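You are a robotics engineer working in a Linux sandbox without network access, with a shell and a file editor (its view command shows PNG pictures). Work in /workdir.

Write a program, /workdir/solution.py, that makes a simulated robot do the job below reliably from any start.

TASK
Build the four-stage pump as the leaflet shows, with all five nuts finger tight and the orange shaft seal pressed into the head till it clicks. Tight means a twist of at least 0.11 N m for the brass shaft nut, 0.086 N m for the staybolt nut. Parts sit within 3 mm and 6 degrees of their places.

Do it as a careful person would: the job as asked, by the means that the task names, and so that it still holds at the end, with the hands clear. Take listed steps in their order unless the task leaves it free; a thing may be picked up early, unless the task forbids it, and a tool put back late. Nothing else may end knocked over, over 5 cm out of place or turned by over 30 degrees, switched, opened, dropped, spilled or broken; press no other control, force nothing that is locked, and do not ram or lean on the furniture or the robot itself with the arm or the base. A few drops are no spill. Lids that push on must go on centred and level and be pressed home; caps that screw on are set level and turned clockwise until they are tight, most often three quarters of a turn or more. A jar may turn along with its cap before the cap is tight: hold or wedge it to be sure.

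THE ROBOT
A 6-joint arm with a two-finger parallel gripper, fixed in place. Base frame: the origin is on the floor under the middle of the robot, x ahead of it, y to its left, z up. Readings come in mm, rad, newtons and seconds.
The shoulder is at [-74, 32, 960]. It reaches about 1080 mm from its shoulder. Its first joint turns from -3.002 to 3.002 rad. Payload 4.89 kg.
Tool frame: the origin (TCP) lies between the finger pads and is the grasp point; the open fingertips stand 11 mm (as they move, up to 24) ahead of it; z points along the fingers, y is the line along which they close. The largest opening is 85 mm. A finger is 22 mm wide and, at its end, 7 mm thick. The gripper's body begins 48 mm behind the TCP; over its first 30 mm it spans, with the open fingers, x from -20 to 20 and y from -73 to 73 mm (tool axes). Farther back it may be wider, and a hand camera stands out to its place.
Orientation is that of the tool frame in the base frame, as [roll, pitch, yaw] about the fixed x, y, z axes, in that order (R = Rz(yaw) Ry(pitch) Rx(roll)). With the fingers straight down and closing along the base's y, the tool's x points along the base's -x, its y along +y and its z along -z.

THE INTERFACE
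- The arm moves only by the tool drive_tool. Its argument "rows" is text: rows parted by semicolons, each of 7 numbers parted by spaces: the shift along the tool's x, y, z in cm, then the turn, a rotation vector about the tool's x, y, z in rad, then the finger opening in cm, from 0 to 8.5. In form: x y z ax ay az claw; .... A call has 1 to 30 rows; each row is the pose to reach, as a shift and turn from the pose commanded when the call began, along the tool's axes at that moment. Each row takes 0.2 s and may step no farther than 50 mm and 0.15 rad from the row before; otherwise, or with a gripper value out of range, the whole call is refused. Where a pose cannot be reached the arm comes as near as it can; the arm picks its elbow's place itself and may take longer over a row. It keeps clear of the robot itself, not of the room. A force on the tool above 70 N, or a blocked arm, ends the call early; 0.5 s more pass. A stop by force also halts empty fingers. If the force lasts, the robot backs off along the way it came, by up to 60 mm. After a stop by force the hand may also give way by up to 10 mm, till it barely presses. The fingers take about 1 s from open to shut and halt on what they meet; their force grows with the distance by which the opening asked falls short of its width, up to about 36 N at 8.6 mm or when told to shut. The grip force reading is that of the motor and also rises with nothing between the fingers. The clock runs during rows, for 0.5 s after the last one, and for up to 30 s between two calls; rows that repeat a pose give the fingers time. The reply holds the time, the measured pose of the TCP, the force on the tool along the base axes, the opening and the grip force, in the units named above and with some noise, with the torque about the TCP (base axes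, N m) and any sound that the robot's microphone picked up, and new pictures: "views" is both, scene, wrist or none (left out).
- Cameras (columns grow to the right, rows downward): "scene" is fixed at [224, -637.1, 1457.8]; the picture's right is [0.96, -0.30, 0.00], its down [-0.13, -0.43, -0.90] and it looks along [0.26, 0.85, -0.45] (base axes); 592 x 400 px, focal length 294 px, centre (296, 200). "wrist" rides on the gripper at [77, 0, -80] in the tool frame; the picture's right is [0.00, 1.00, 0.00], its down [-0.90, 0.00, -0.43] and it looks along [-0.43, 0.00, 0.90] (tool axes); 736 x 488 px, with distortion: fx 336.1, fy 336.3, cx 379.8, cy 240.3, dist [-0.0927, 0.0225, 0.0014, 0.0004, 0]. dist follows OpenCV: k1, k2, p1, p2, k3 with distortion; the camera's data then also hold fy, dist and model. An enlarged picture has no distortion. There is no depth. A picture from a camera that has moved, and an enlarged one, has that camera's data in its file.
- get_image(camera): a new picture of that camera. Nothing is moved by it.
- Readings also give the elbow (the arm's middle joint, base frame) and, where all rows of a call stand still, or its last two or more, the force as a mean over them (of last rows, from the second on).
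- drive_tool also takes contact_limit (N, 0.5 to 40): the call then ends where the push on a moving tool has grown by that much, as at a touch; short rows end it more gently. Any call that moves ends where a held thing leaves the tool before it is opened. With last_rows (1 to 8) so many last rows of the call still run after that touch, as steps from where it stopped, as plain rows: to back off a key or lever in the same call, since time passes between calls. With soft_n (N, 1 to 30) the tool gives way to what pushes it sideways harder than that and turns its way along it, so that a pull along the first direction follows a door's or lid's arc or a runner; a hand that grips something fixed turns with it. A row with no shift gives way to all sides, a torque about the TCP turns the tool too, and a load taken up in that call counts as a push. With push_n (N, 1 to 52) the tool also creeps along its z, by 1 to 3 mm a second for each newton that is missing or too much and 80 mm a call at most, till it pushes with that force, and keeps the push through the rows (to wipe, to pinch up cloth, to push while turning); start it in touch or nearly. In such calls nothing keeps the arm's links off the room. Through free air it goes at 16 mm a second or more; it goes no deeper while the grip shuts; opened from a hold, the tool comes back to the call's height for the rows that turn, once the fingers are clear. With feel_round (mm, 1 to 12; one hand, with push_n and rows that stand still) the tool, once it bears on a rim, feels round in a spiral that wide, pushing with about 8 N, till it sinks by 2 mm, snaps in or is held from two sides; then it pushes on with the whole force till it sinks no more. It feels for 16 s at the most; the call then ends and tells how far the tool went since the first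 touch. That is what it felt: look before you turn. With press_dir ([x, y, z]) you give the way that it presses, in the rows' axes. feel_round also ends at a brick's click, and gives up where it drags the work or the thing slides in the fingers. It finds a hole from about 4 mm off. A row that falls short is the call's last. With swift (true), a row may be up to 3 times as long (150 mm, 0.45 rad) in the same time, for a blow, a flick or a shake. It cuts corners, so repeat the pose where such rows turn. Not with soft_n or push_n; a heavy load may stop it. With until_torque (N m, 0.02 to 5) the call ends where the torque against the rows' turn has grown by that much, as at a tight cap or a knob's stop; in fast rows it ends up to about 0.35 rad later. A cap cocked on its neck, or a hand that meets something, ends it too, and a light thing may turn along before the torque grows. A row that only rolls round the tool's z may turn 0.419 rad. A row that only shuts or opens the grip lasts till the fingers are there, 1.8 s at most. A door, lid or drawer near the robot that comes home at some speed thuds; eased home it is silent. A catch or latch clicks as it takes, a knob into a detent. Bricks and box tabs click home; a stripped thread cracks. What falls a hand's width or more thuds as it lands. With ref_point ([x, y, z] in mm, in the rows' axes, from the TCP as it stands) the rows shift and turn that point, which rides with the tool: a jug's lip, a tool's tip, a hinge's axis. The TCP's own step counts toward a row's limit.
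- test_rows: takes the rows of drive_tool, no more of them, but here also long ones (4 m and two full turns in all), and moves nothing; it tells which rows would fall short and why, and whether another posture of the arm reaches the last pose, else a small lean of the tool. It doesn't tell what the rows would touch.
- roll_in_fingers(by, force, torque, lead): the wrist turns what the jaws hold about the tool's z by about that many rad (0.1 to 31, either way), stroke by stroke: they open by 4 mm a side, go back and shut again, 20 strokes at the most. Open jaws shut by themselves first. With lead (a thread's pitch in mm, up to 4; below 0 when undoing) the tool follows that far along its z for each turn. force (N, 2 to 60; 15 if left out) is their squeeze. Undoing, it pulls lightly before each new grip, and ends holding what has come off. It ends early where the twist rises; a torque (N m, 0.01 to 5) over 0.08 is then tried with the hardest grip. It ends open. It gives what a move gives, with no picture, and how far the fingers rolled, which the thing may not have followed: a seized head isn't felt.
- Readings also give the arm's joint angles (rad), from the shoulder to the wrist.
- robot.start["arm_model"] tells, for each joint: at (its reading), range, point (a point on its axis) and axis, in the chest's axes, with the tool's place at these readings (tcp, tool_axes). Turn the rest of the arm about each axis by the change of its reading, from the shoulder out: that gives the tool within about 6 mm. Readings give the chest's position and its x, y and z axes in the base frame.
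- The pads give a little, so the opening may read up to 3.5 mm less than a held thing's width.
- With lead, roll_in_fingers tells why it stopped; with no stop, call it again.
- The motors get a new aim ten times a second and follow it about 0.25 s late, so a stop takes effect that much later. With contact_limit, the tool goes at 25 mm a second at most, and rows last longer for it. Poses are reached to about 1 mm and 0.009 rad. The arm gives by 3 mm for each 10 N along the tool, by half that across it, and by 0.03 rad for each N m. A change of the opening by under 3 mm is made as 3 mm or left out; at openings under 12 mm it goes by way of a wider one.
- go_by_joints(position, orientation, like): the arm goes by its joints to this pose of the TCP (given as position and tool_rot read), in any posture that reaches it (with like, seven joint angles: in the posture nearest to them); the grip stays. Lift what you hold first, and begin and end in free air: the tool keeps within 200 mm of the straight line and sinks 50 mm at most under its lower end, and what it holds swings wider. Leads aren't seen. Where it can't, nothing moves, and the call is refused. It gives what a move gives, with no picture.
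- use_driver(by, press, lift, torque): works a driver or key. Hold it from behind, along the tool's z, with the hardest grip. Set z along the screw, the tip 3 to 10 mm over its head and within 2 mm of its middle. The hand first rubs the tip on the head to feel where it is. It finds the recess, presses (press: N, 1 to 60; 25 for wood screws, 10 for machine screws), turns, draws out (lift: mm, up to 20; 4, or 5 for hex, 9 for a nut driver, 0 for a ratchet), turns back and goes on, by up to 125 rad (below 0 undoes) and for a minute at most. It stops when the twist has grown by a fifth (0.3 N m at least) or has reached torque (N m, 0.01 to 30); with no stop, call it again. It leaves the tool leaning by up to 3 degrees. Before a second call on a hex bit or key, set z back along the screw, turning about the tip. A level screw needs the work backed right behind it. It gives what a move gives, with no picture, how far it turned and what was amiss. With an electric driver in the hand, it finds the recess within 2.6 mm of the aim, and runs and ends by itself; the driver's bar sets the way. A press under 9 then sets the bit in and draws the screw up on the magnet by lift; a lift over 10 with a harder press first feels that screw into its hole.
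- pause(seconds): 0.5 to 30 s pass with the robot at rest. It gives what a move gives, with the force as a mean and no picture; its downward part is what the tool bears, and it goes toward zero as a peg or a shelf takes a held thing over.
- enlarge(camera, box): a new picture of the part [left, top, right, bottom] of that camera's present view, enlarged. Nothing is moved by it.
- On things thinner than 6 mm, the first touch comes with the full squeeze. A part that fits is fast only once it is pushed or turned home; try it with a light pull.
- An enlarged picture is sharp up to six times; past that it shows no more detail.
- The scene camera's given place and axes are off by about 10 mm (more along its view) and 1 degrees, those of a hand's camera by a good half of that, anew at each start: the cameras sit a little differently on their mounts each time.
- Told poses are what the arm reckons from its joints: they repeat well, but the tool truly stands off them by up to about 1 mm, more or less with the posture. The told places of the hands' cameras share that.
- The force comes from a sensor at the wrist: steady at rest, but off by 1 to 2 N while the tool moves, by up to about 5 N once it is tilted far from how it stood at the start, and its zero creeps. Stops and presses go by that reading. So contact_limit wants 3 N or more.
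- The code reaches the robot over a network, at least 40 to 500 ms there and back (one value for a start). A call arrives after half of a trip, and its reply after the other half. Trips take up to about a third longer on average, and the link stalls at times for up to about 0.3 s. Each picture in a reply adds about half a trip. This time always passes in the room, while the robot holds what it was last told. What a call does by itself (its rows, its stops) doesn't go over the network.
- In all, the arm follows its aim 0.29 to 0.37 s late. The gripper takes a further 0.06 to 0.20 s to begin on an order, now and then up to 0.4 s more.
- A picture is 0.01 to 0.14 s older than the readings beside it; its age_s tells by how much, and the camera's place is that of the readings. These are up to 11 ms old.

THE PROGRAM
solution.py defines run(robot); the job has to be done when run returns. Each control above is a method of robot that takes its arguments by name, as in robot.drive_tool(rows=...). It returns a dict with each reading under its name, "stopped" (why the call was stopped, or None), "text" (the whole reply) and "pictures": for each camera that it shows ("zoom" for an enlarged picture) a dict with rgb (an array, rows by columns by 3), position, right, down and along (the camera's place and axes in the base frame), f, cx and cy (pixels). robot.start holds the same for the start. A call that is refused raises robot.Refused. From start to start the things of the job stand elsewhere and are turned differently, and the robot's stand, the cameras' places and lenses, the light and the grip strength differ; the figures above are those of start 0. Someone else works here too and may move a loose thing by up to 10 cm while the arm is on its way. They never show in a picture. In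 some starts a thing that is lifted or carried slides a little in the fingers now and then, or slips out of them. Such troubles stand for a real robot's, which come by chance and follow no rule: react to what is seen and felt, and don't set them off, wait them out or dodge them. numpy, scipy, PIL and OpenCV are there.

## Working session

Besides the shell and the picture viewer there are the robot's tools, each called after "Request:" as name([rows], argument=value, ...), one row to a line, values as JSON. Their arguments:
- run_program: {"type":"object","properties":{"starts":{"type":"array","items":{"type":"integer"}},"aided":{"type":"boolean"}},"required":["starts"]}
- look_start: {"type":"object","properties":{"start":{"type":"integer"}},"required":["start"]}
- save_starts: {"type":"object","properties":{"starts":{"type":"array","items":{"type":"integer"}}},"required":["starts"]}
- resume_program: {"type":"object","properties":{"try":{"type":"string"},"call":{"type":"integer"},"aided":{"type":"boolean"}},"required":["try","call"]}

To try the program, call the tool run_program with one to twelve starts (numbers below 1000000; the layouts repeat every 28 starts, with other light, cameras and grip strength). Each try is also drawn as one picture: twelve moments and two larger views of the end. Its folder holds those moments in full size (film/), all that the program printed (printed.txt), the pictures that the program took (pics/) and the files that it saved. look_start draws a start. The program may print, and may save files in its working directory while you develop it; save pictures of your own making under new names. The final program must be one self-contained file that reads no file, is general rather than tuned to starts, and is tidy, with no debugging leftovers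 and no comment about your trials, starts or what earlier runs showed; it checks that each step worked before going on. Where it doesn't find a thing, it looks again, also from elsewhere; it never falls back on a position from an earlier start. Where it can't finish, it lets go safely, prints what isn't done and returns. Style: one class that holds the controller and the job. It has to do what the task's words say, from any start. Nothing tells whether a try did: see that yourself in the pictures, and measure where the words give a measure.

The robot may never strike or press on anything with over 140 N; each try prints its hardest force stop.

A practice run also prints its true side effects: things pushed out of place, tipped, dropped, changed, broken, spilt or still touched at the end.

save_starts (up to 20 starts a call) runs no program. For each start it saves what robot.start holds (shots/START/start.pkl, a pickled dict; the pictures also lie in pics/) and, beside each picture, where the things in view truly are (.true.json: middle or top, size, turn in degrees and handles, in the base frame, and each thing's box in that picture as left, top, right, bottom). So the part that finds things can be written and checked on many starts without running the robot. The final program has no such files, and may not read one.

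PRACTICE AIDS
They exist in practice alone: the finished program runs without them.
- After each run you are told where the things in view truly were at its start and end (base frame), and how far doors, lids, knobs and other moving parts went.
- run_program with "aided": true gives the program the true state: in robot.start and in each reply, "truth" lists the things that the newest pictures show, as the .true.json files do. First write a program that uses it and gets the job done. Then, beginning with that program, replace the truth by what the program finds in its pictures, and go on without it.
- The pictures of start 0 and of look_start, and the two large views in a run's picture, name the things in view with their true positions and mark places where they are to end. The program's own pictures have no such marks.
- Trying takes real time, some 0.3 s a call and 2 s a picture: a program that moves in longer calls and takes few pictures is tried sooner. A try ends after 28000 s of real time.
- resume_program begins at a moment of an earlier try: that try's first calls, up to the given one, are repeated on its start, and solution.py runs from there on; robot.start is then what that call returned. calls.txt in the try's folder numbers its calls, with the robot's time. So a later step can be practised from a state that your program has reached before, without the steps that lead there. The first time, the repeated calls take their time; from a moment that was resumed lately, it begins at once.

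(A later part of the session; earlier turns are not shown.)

View /workdir/out/a.jpg

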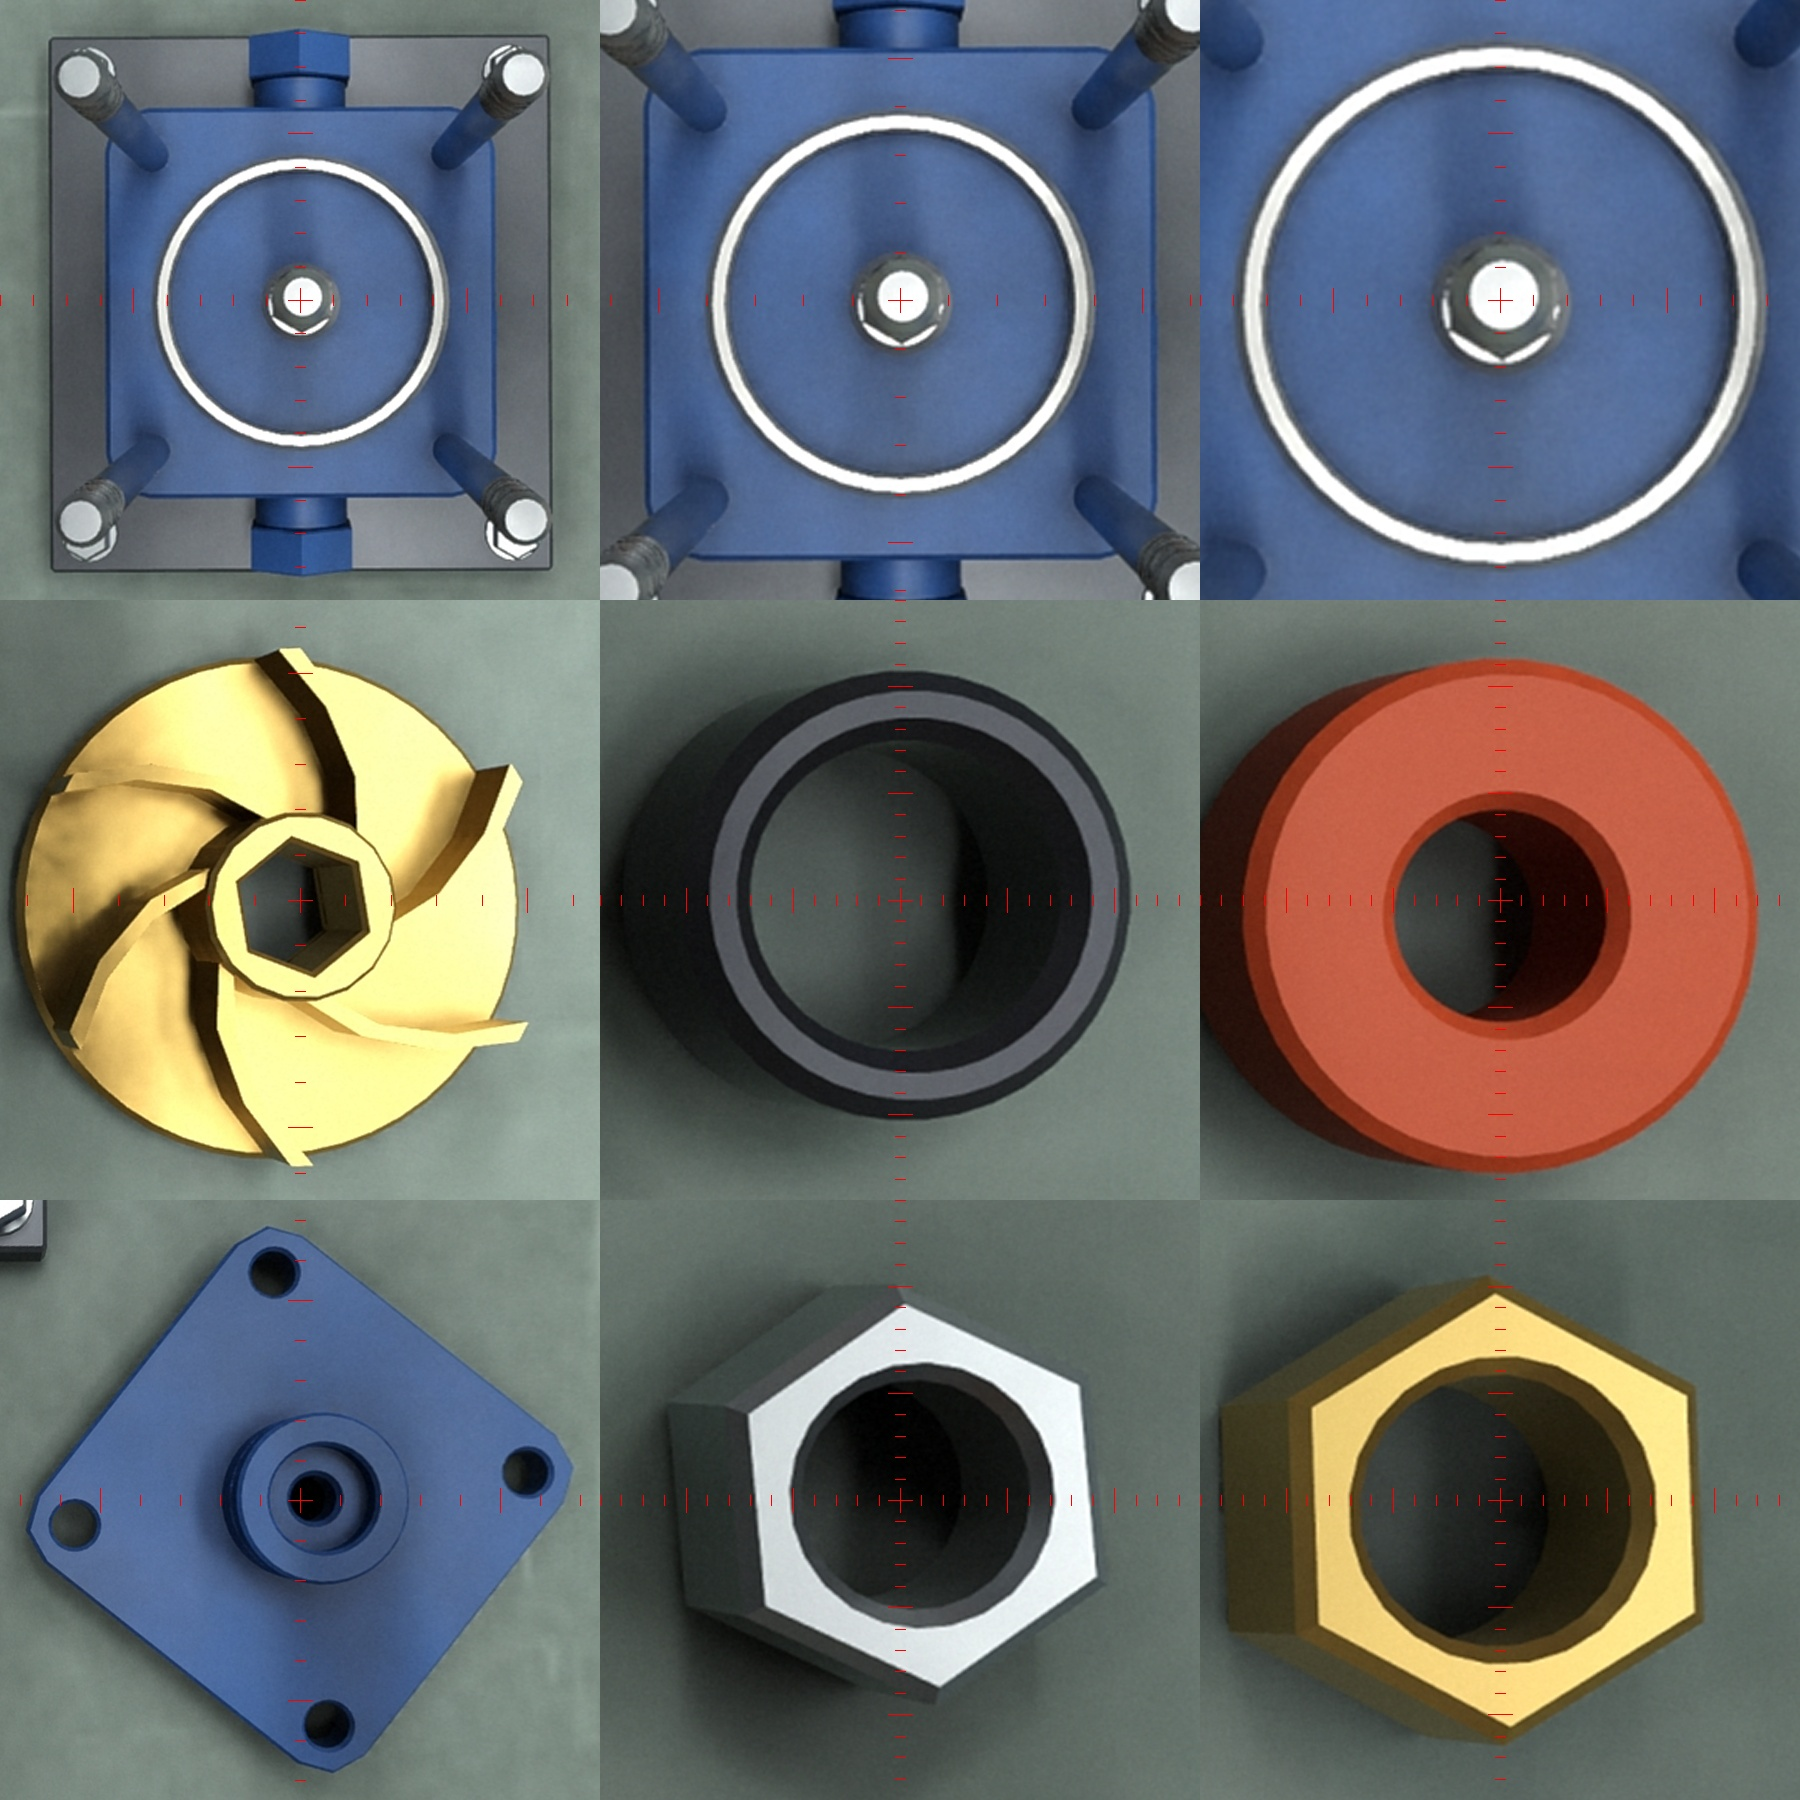

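```bash
cd /workdir && ls -la . dev out runs shots/7 shots/7/pics && cat dev/exp_base.py
```

```text
.:
total 40
drwxr-xr-x  8 agent agent 4096 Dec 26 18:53 .
drwxr-xr-x 22 root  root  4096 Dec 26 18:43 ..
drwxr-xr-x  2 agent agent 4096 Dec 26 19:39 dev
drwxr-xr-x  2 agent agent 4096 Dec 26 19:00 out
drwxr-xr-x  2 agent agent 4096 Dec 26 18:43 pics
drwxr-xr-x 15 agent agent 4096 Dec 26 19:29 runs
drwxr-xr-x 30 agent agent 4096 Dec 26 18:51 shots
-rw-r--r--  1 agent agent 4120 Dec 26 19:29 solution.py
drwxr-xr-x  3 agent agent 4096 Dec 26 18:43 start0

dev:
total 40
drwxr-xr-x 2 agent agent 4096 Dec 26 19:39 .
drwxr-xr-x 8 agent agent 4096 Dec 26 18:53 ..
-rw-r--r-- 1 agent agent 3211 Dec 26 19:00 ba.py
-rw-r--r-- 1 agent agent 2686 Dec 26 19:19 exp_base.py
-rw-r--r-- 1 agent agent  892 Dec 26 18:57 lay.py
-rw-r--r-- 1 agent agent 1593 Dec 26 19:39 meas.py
-rw-r--r-- 1 agent agent  497 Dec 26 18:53 mont.py
-rw-r--r-- 1 agent agent  284 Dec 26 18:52 pb.py
-rw-r--r-- 1 agent agent  781 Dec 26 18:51 sheet.py
-rw-r--r-- 1 agent agent  425 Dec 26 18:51 tr.py

out:
total 5368
drwxr-xr-x 2 agent agent    4096 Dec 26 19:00 .
drwxr-xr-x 8 agent agent    4096 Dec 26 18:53 ..
-rw-r--r-- 1 agent agent  638065 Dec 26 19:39 a.jpg
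-rw-r--r-- 1 agent agent 3019866 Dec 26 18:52 a.png
-rw-r--r-- 1 agent agent     252 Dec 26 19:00 he7.pkl
-rw-r--r-- 1 agent agent 1047401 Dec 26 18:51 sheet_scene_0.jpg
-rw-r--r-- 1 agent agent  771955 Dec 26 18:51 sheet_wrist_0.jpg

runs:
total 60
drwxr-xr-x 15 agent agent 4096 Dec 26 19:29 .
drwxr-xr-x  8 agent agent 4096 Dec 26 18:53 ..
drwxr-xr-x  3 agent agent 4096 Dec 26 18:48 002_start1
drwxr-xr-x  4 agent agent 4096 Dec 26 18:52 004_start7
drwxr-xr-x  4 agent agent 4096 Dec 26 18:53 005_start7
drwxr-xr-x  4 agent agent 4096 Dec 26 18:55 006_start7
drwxr-xr-x  4 agent agent 4096 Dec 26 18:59 007_start7
drwxr-xr-x  4 agent agent 4096 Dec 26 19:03 008_start7
drwxr-xr-x  4 agent agent 4096 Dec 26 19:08 009_start7
drwxr-xr-x  4 agent agent 4096 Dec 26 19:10 010_start7
drwxr-xr-x  4 agent agent 4096 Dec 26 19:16 011_start7
drwxr-xr-x  3 agent agent 4096 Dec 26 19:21 012_start7
drwxr-xr-x  3 agent agent 4096 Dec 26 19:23 013_start7
drwxr-xr-x  4 agent agent 4096 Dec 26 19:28 014_start7
drwxr-xr-x  4 agent agent 4096 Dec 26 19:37 015_start7

shots/7:
total 1764
drwxr-xr-x  3 agent agent    4096 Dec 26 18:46 .
drwxr-xr-x 30 agent agent    4096 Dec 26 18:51 ..
drwxr-xr-x  2 agent agent    4096 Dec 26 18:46 pics
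-rw-r--r--  1 agent agent 1790708 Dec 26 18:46 start.pkl

shots/7/pics:
total 888
drwxr-xr-x 2 agent agent   4096 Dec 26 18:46 .
drwxr-xr-x 3 agent agent   4096 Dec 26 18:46 ..
-rw-r--r-- 1 agent agent    195 Jan  1  1970 000_scene.json
-rw-r--r-- 1 agent agent 373890 Jan  1  1970 000_scene.png
-rw-r--r-- 1 agent agent   2793 Jan  1  1970 000_scene.true.json
-rw-r--r-- 1 agent agent    272 Jan  1  1970 000_wrist.json
-rw-r--r-- 1 agent agent 506824 Jan  1  1970 000_wrist.png
-rw-r--r-- 1 agent agent   2608 Jan  1  1970 000_wrist.true.json
import numpy as np, cv2, pickle, time
from scipy.spatial.transform import Rotation as Rot

def down(yaw):
    return Rot.from_euler('xyz',[np.pi,0,np.pi+yaw]).as_matrix()
def tip(w): return 11.2+np.sqrt(57.15**2-(w/2-5.2)**2)-43.4

class Job:
    def __init__(s, robot):
        s.r=robot; s.take(robot.start); s.claw=robot.start['gripper_width']/10; s.claw=min(s.claw,8.5); s.cp=s.p.copy(); s.cR=s.R.copy(); s.log=[]; s.n=0; s.wR=s.R; s.want=s.p
    def take(s,d):
        s.d=d; s.p=np.array(d['position'],float); s.R=Rot.from_euler('xyz',d['tool_rot']).as_matrix(); return d
    def say(s,d,tag=''):
        extra=[l for l in d['text'].split('\n') if not l.startswith(('time','position','tool_rot','wrist_force','torque','gripper_','joint','elbow','chest','mean force'))]
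        print(s.n,tag,d['time'],s.p.round(1),'err',(s.p-s.want).round(1),'F',d.get('mean force',d['wrist_force']),'T',d['torque'],'w',d['gripper_width'],d['gripper_force'],' | '.join(extra)[:260])
    def go(s,p,R=None,hold=1,step=45,tag='',**kw):
        R=s.wR if R is None else R
        dp=s.cR.T@(np.array(p,float)-s.cp); rv=Rot.from_matrix(s.cR.T@R).as_rotvec()
        n=int(max(1,np.ceil(np.linalg.norm(dp)/step),np.ceil(np.linalg.norm(rv)/0.14)))
        rows=['%.3f %.3f %.3f %.5f %.5f %.5f %.2f'%(*(dp*(i+1)/n/10),*(rv*(i+1)/n),s.claw) for i in range(n)]
        rows+=[rows[-1]]*hold
        d=s.take(s.r.drive_tool(rows=';'.join(rows[:30]),**kw)); s.n+=1
        p=np.array(p,float); s.want=p
        if d['stopped'] or 'push_n' in kw or np.linalg.norm(p-s.p)>5:
            s.cp=s.p.copy(); s.cR=s.R.copy() if 'measured' in d['text'] else R
        else:
            s.cp=p+0.5*(s.p-p); s.cR=Rot.from_rotvec(0.3*Rot.from_matrix(s.R@R.T).as_rotvec()).as_matrix()@R
        s.wR=R
        s.say(d,tag); return d
    def z(s,z,**kw): return s.go([s.want[0],s.want[1],z],**kw)
    def grip(s,w,**kw):
        s.claw=w/10; return s.go([*s.want[:2],s.cp[2]],hold=2,tag='grip',**kw)
    def zoom(j,P,half):
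        R=j.R; pos=j.p+R@[77,0,-80]; A=R@np.array([[0,1,0],[-0.9024,0,-0.431],[-0.431,0,0.9024]]).T
        q=(np.array(P,float)-pos)@A; x=q[0]/q[2]; y=q[1]/q[2]
        u=379.8+336.1*x; v=240.3+336.1*y; h=half*336/q[2]
        d=j.r.enlarge(camera='wrist',box=[max(0,int(u-1.5*h)),max(0,int(v-h)),min(736,int(u+1.5*h)),min(488,int(v+h))]); j.n+=1
    def pick(s,xy,yaw,w,ztip,wopen,wclose=0):
        s.z(max(s.cp[2],980)); s.claw=wopen/10
        s.go([*xy,980],down(yaw)); s.z(ztip+tip(w)+30); s.z(ztip+tip(w),contact_limit=6,tag='pick')
        s.grip(wclose); s.z(s.cp[2]+20,step=10); s.z(980); assert s.d['gripper_width']>w-4 and s.d['gripper_force']>10
B=np.array([415.6,-400.6]); BY=0.003
```

```bash
cd /workdir && cat dev/meas.py dev/ba.py dev/mont.py dev/tr.py dev/lay.py; cat solution.py
```

```text
import pickle, json, numpy as np, cv2, sys
from scipy.spatial.transform import Rotation as Rot
he=pickle.load(open('out/he7.pkl','rb'))
def load(path):
    c=json.load(open(path+'.json')); c['rgb']=cv2.imread(path+'.png')
    A=np.array([c['right'],c['down'],c['along']]).T
    c['pos']=np.array(c['position'])+A@he[:3]; c['A']=A@Rot.from_rotvec(he[3:6]).as_matrix(); return c
def proj(c,P):
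    q=(P-c['pos'])@c['A']; return np.stack([c['cx']+c['f']*q[...,0]/q[...,2],c['cy']+c['f']*q[...,1]/q[...,2]],-1)
def top(c,xy,z,half,n=600):
    g=(np.arange(n)-(n-1)/2)*2*half/n; X,Y=np.meshgrid(xy[0]+g,xy[1]-g)
    uv=proj(c,np.stack([X,Y,X*0+z],-1)).astype(np.float32)
    im=cv2.remap(c['rgb'],uv[...,0],uv[...,1],cv2.INTER_CUBIC)
    st=1 if half<20 else 5 if half<60 else 10
    for k in range(-int(half//st),int(half//st)+1):
        p=int(round(n/2+k*st*n/2/half)); L=12 if k%5==0 else 5
        cv2.line(im,(p,n//2-L),(p,n//2+L),(0,0,255),1); cv2.line(im,(n//2-L,p),(n//2+L,p),(0,0,255),1)
    return im
if __name__=='__main__':
    r6='runs/006_start7/pics/'; r7='runs/007_start7/pics/'
    ims=[top(load(r7+'016_zoom'),(415.6,-400.6),748,90),top(load(r7+'016_zoom'),(415.6,-400.6),783,62),top(load(r7+'016_zoom'),(415.6,-400.6),786,45),
      top(load(r6+'013_zoom'),(279,-326),752,33),top(load(r6+'018_zoom'),(303,-494),750,14),top(load(r6+'023_zoom'),(256,-486),750,14),
      top(load(r6+'028_zoom'),(553,-543),751,75),top(load(r6+'033_zoom'),(524,-796),750,14),top(load(r6+'048_zoom'),(610,54),751,14)]
    cv2.imwrite('out/a.jpg',np.vstack([np.hstack(ims[i:i+3]) for i in (0,3,6)]))
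import pickle, numpy as np, cv2
from scipy.optimize import least_squares
from scipy.spatial.transform import Rotation as Rot
from scipy.ndimage import map_coordinates
L=pickle.load(open('runs/007_start7/log.pkl','rb'))
C=[d['pictures']['zoom'] for d in L]
print({k:v for k,v in C[0].items() if k!='rgb'}, L[0].keys())
def proj(c,he,P):
    A=np.array([c['right'],c['down'],c['along']]).T
    pos=c['position']+A@he[:3]; A=A@Rot.from_rotvec(he[3:6]).as_matrix()
    q=(P-pos)@A
    f=c['f']*(1+he[6])
    return np.stack([c['cx']+f*q[...,0]/q[...,2],c['cy']+f*q[...,1]/q[...,2]],-1)
def ray(c,he,uv):
    A=np.array([c['right'],c['down'],c['along']]).T
    pos=c['position']+A@he[:3]; A=A@Rot.from_rotvec(he[3:6]).as_matrix()
    f=c['f']*(1+he[6])
    return pos,A@[(uv[0]-c['cx'])/f,(uv[1]-c['cy'])/f,1]
# tips: order (-x,-y),(-x,+y),(+x,-y),(+x,+y),shaft
obs={0:[(257,209),(491,207),(273,408),(476,406),(375,336)],
 1:[(1106,157),(1258,313),(950,313),(1104,442),(1106,335)],
 2:[(483,690),(469,891),(247,692),(266,893),(366,820)],
 3:[(961,802),(1111,641),(1117,926),(1269,795),(1115,819)],
 4:[(276,1377),(260,1176),(480,1376),(495,1174),(378,1303)],
 5:[(977,1095),(1244,1095),(978,1362),(1247,1362),(1112,1229)],
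 6:[(215,1621),(379,1604),(216,1812),(380,1832),(260,1718)],
 7:[(1185,1561),(1208,1598),(1022,1562),(998,1599),(1101,1536)]}
obs={k:np.array(v,float)%[736,488] for k,v in obs.items()}
def pts(x):
    cx,cy,yaw,a,zs,zt=x[7:13]
    R=Rot.from_rotvec([0,0,yaw]).as_matrix()
    return np.array([[-a,-a,zs],[-a,a,zs],[a,-a,zs],[a,a,zs],[0,0,zt]])@R.T+[cx,cy,0]
x0=np.r_[np.zeros(7),413,-401,0,41,900,915]
from scipy.optimize import linear_sum_assignment
for k in obs:
    p=proj(C[k],x0,pts(x0)); D=np.linalg.norm(p[:,None]-obs[k][None],axis=2); obs[k]=obs[k][linear_sum_assignment(D**2)[1]]
def res(x): return np.r_[np.concatenate([(proj(C[k],x,pts(x))-obs[k]).ravel() for k in obs]),x[6]*1e5]
r=least_squares(res,x0); x=r.x; print(x.round(4),np.std(r.fun))
# refine disc centres
for k in range(7):
    g=cv2.cvtColor(C[k]['rgb'],cv2.COLOR_RGB2GRAY).astype(float)
    for i in range(5):
        u,v=obs[k][i]; th=np.linspace(0,2*np.pi,48,endpoint=False); rr=np.arange(4,16,0.25)
        I=map_coordinates(g,[v+np.sin(th)[:,None]*rr,u+np.cos(th)[:,None]*rr],order=1)
        j=np.argmin(np.gradient(I,axis=1),1); e=np.stack([u+np.cos(th)*rr[j],v+np.sin(th)*rr[j]],1)
        el=cv2.fitEllipse(e.astype(np.float32)); 
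        if np.linalg.norm(el[0]-obs[k][i])<1.5: obs[k][i]=el[0]
r=least_squares(res,x); x=r.x; print(x.round(4),np.std(r.fun)); print(r.fun[:-1].reshape(-1,10).round(1))
pickle.dump(x,open('out/he7.pkl','wb'))
def axis_z(k,uv,xy):
    p,d=ray(C[k],x,uv); t=((np.array(xy)-p[:2])@d[:2])/(d[:2]@d[:2]); q=p+t*d; return q[2].round(1),np.linalg.norm(q[:2]-xy).round(2)
c0=x[7:9]
for name,k,uv in [('tip',8,(360,131)),('tipL',8,(342,131)),('pinL',8,(332,160)),('pinR',8,(386,160)),('thrtopL',8,(333,328)),('thrL',8,(328,338)),('thrR',8,(395,338)),('hexL',8,(327,394)),('hexR',8,(396,394)),
   ('hexbotL',9,(326,312)),('hexbotR',9,(400,312)),('colL',9,(301,323)),('colR',9,(426,323)),('colbL',9,(302,343)),('ringL',9,(125,345)),('ringLi',9,(155,338))]:
    print(name,axis_z(k,uv,c0))
import sys,cv2,numpy as np,os
out=sys.argv[1]; cols=int(sys.argv[2]); w=int(sys.argv[3]); fs=sys.argv[4:]
ims=[]
h=int(w*488/736)
for f in fs:
    i=cv2.imread(f); i=cv2.resize(i,(w,h),interpolation=cv2.INTER_AREA if i.shape[1]>w else cv2.INTER_CUBIC)
    cv2.putText(i,os.path.basename(f)[:-4],(4,16),0,0.5,(0,255,255),1); ims.append(i)
while len(ims)%cols: ims.append(ims[0]*0)
cv2.imwrite(out,np.vstack([np.hstack(ims[i:i+cols]) for i in range(0,len(ims),cols)]),[cv2.IMWRITE_JPEG_QUALITY,90])
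import json,sys
for s in map(int,sys.argv[1:]):
    seen={}
    for cam in ['scene','wrist']:
        for t in json.load(open(f'shots/{s}/pics/000_{cam}.true.json'))['things']:
            seen[(t['name'],tuple(t['centre']))]=t
    print('start',s)
    for k in sorted(seen): print('  ',k,seen[k]['yaw'],seen[k]['size'],seen[k]['tilt'],{a:b for a,b in seen[k].items() if a not in('name','centre','yaw','size','tilt','box')})
import json,sys,numpy as np,pickle
for s in range(28):
    seen={}
    for cam in ['scene','wrist']:
        for t in json.load(open(f'shots/{s}/pics/000_{cam}.true.json'))['things']:
            seen[(t['name'],tuple(t['centre']))]=t
    d=pickle.load(open(f'shots/{s}/start.pkl','rb'))
    P=np.array([k[1] for k in seen]); r=np.hypot(P[:,0]-60,P[:,1])
    names=[k[0] for k in seen]
    D=np.linalg.norm(P[:,None,:2]-P[None,:,:2],axis=2); R=np.array([max(t['size'][:2])/2*(1.3 if 'head' in t['name'] else 1) for t in seen.values()])
    G=D-R[:,None]-R[None]+np.eye(len(P))*999
    print(s,len(seen),'mean',P[:,:2].mean(0).round(),'r %.0f..%.0f'%(r.min(),r.max()),'gap %.0f'%G.min(),set(t['foot_top_z'][0] for t in seen.values()),set(t['tilt'] for t in seen.values()),'far:',[(names[i].split()[-1],int(r[i])) for i in np.argsort(-r) if r[i]>900],d['arm_model']['point'][0], d['position'])
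import numpy as np, cv2, pickle, time
from scipy.spatial.transform import Rotation as Rot

def down(yaw):
    return Rot.from_euler('xyz',[np.pi,0,np.pi+yaw]).as_matrix()
def tip(w): return 11.2+np.sqrt(57.15**2-(w/2-5.2)**2)-43.4

class Job:
    def __init__(s, robot):
        s.r=robot; s.take(robot.start); s.claw=robot.start['gripper_width']/10; s.claw=min(s.claw,8.5); s.cp=s.p.copy(); s.cR=s.R.copy(); s.log=[]; s.n=0; s.wR=s.R; s.want=s.p
    def take(s,d):
        s.d=d; s.p=np.array(d['position'],float); s.R=Rot.from_euler('xyz',d['tool_rot']).as_matrix(); return d
    def say(s,d,tag=''):
        extra=[l for l in d['text'].split('\n') if not l.startswith(('time','position','tool_rot','wrist_force','torque','gripper_','joint','elbow','chest','mean force'))]
        print(s.n,tag,d['time'],s.p.round(1),'err',(s.p-s.want).round(1),'F',d.get('mean force',d['wrist_force']),'T',d['torque'],'w',d['gripper_width'],d['gripper_force'],' | '.join(extra)[:260])
    def go(s,p,R=None,hold=1,step=45,tag='',**kw):
        R=s.wR if R is None else R
        dp=s.cR.T@(np.array(p,float)-s.cp); rv=Rot.from_matrix(s.cR.T@R).as_rotvec()
        n=int(max(1,np.ceil(np.linalg.norm(dp)/step),np.ceil(np.linalg.norm(rv)/0.14)))
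        rows=['%.3f %.3f %.3f %.5f %.5f %.5f %.2f'%(*(dp*(i+1)/n/10),*(rv*(i+1)/n),s.claw) for i in range(n)]
        rows+=[rows[-1]]*hold
        d=s.take(s.r.drive_tool(rows=';'.join(rows[:30]),**kw)); s.n+=1
        p=np.array(p,float); s.want=p
        if d['stopped'] or 'push_n' in kw or np.linalg.norm(p-s.p)>5:
            s.cp=s.p.copy(); s.cR=s.R.copy() if 'measured' in d['text'] else R
        else:
            s.cp=p+0.5*(s.p-p); s.cR=Rot.from_rotvec(0.3*Rot.from_matrix(s.R@R.T).as_rotvec()).as_matrix()@R
        s.wR=R
        s.say(d,tag); return d
    def z(s,z,**kw): return s.go([s.want[0],s.want[1],z],**kw)
    def grip(s,w,**kw):
        s.claw=w/10; return s.go([*s.want[:2],s.cp[2]],hold=2,tag='grip',**kw)
    def zoom(j,P,half):
        R=j.R; pos=j.p+R@[77,0,-80]; A=R@np.array([[0,1,0],[-0.9024,0,-0.431],[-0.431,0,0.9024]]).T
        q=(np.array(P,float)-pos)@A; x=q[0]/q[2]; y=q[1]/q[2]
        u=379.8+336.1*x; v=240.3+336.1*y; h=half*336/q[2]
        d=j.r.enlarge(camera='wrist',box=[max(0,int(u-1.5*h)),max(0,int(v-h)),min(736,int(u+1.5*h)),min(488,int(v+h))]); j.n+=1
    def pick(s,xy,yaw,w,ztip,wopen,wclose=0):
        s.z(max(s.cp[2],980)); s.claw=wopen/10
        s.go([*xy,980],down(yaw)); s.z(ztip+tip(w)+30); s.z(ztip+tip(w),contact_limit=6,tag='pick')
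        s.grip(wclose); s.z(s.cp[2]+20,step=10); s.z(980); assert s.d['gripper_width']>w-4 and s.d['gripper_force']>10
B=np.array([415.6,-400.6]); BY=0.003
def run(robot):
    j=Job(robot)
    j.z(980); j.go([*B,980],down(BY)); j.zoom([*B,870],40)
    j.z(1070); j.claw=2.4; j.go([475,10+41.8,1070],down(0)); j.z(831+24.5+10); j.z(831-16+24.5,contact_limit=5,tag='pick'); j.grip(0,views='wrist'); j.z(j.cp[2]+20,step=10); j.z(1030,step=30,views='wrist')
    j.go([B[0],B[1]+41.8,1030],down(0),step=30,views='wrist'); j.z(1000); j.z(880,contact_limit=8,tag='ins',views='wrist'); j.grip(10); j.z(980); j.go([*B,980],down(BY)); j.zoom([*B,870],60)
    j.pick((553,-543),np.radians(52-90),34,754,56)
    j.go([*B,975],down(BY),views='wrist'); j.zoom(j.p+[0,0,-20],60); j.z(950); j.z(890,contact_limit=12,tag='ins',views='wrist'); j.grip(50); j.z(980); j.zoom([*B,890],60)
    j.pick((336,-647),np.radians(3),17,742,36)
    N=B+[-40,-40]
    j.go([*N,960],down(0)); j.zoom(j.p+[0,0,-20],25); j.z(930); j.z(900,contact_limit=6,tag='nut',views='wrist')
    for k in range(4):
        d=j.take(robot.roll_in_fingers(by=31,lead=1.5,torque=0.14)); j.say(d,'roll')
        if d['stopped'] or 'stopped' in d['text']: break
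    j.cp=j.p.copy(); j.cR=j.wR=j.R; j.claw=d['gripper_width']/10; j.z(980); j.go([*B,980],down(BY)); j.zoom([*B,890],60)
    j.pick((256,-486),0,24,744,42)
    j.go([*B,960],down(BY)); j.zoom(j.p+[0,0,-20],25); j.z(940); j.z(900,contact_limit=6,tag='seal',views='wrist')
    j.z(900,contact_limit=30,tag='seal'); j.zoom([*B,895],30)
    j.grip(36); j.z(980); j.zoom([*B,890],40)
```

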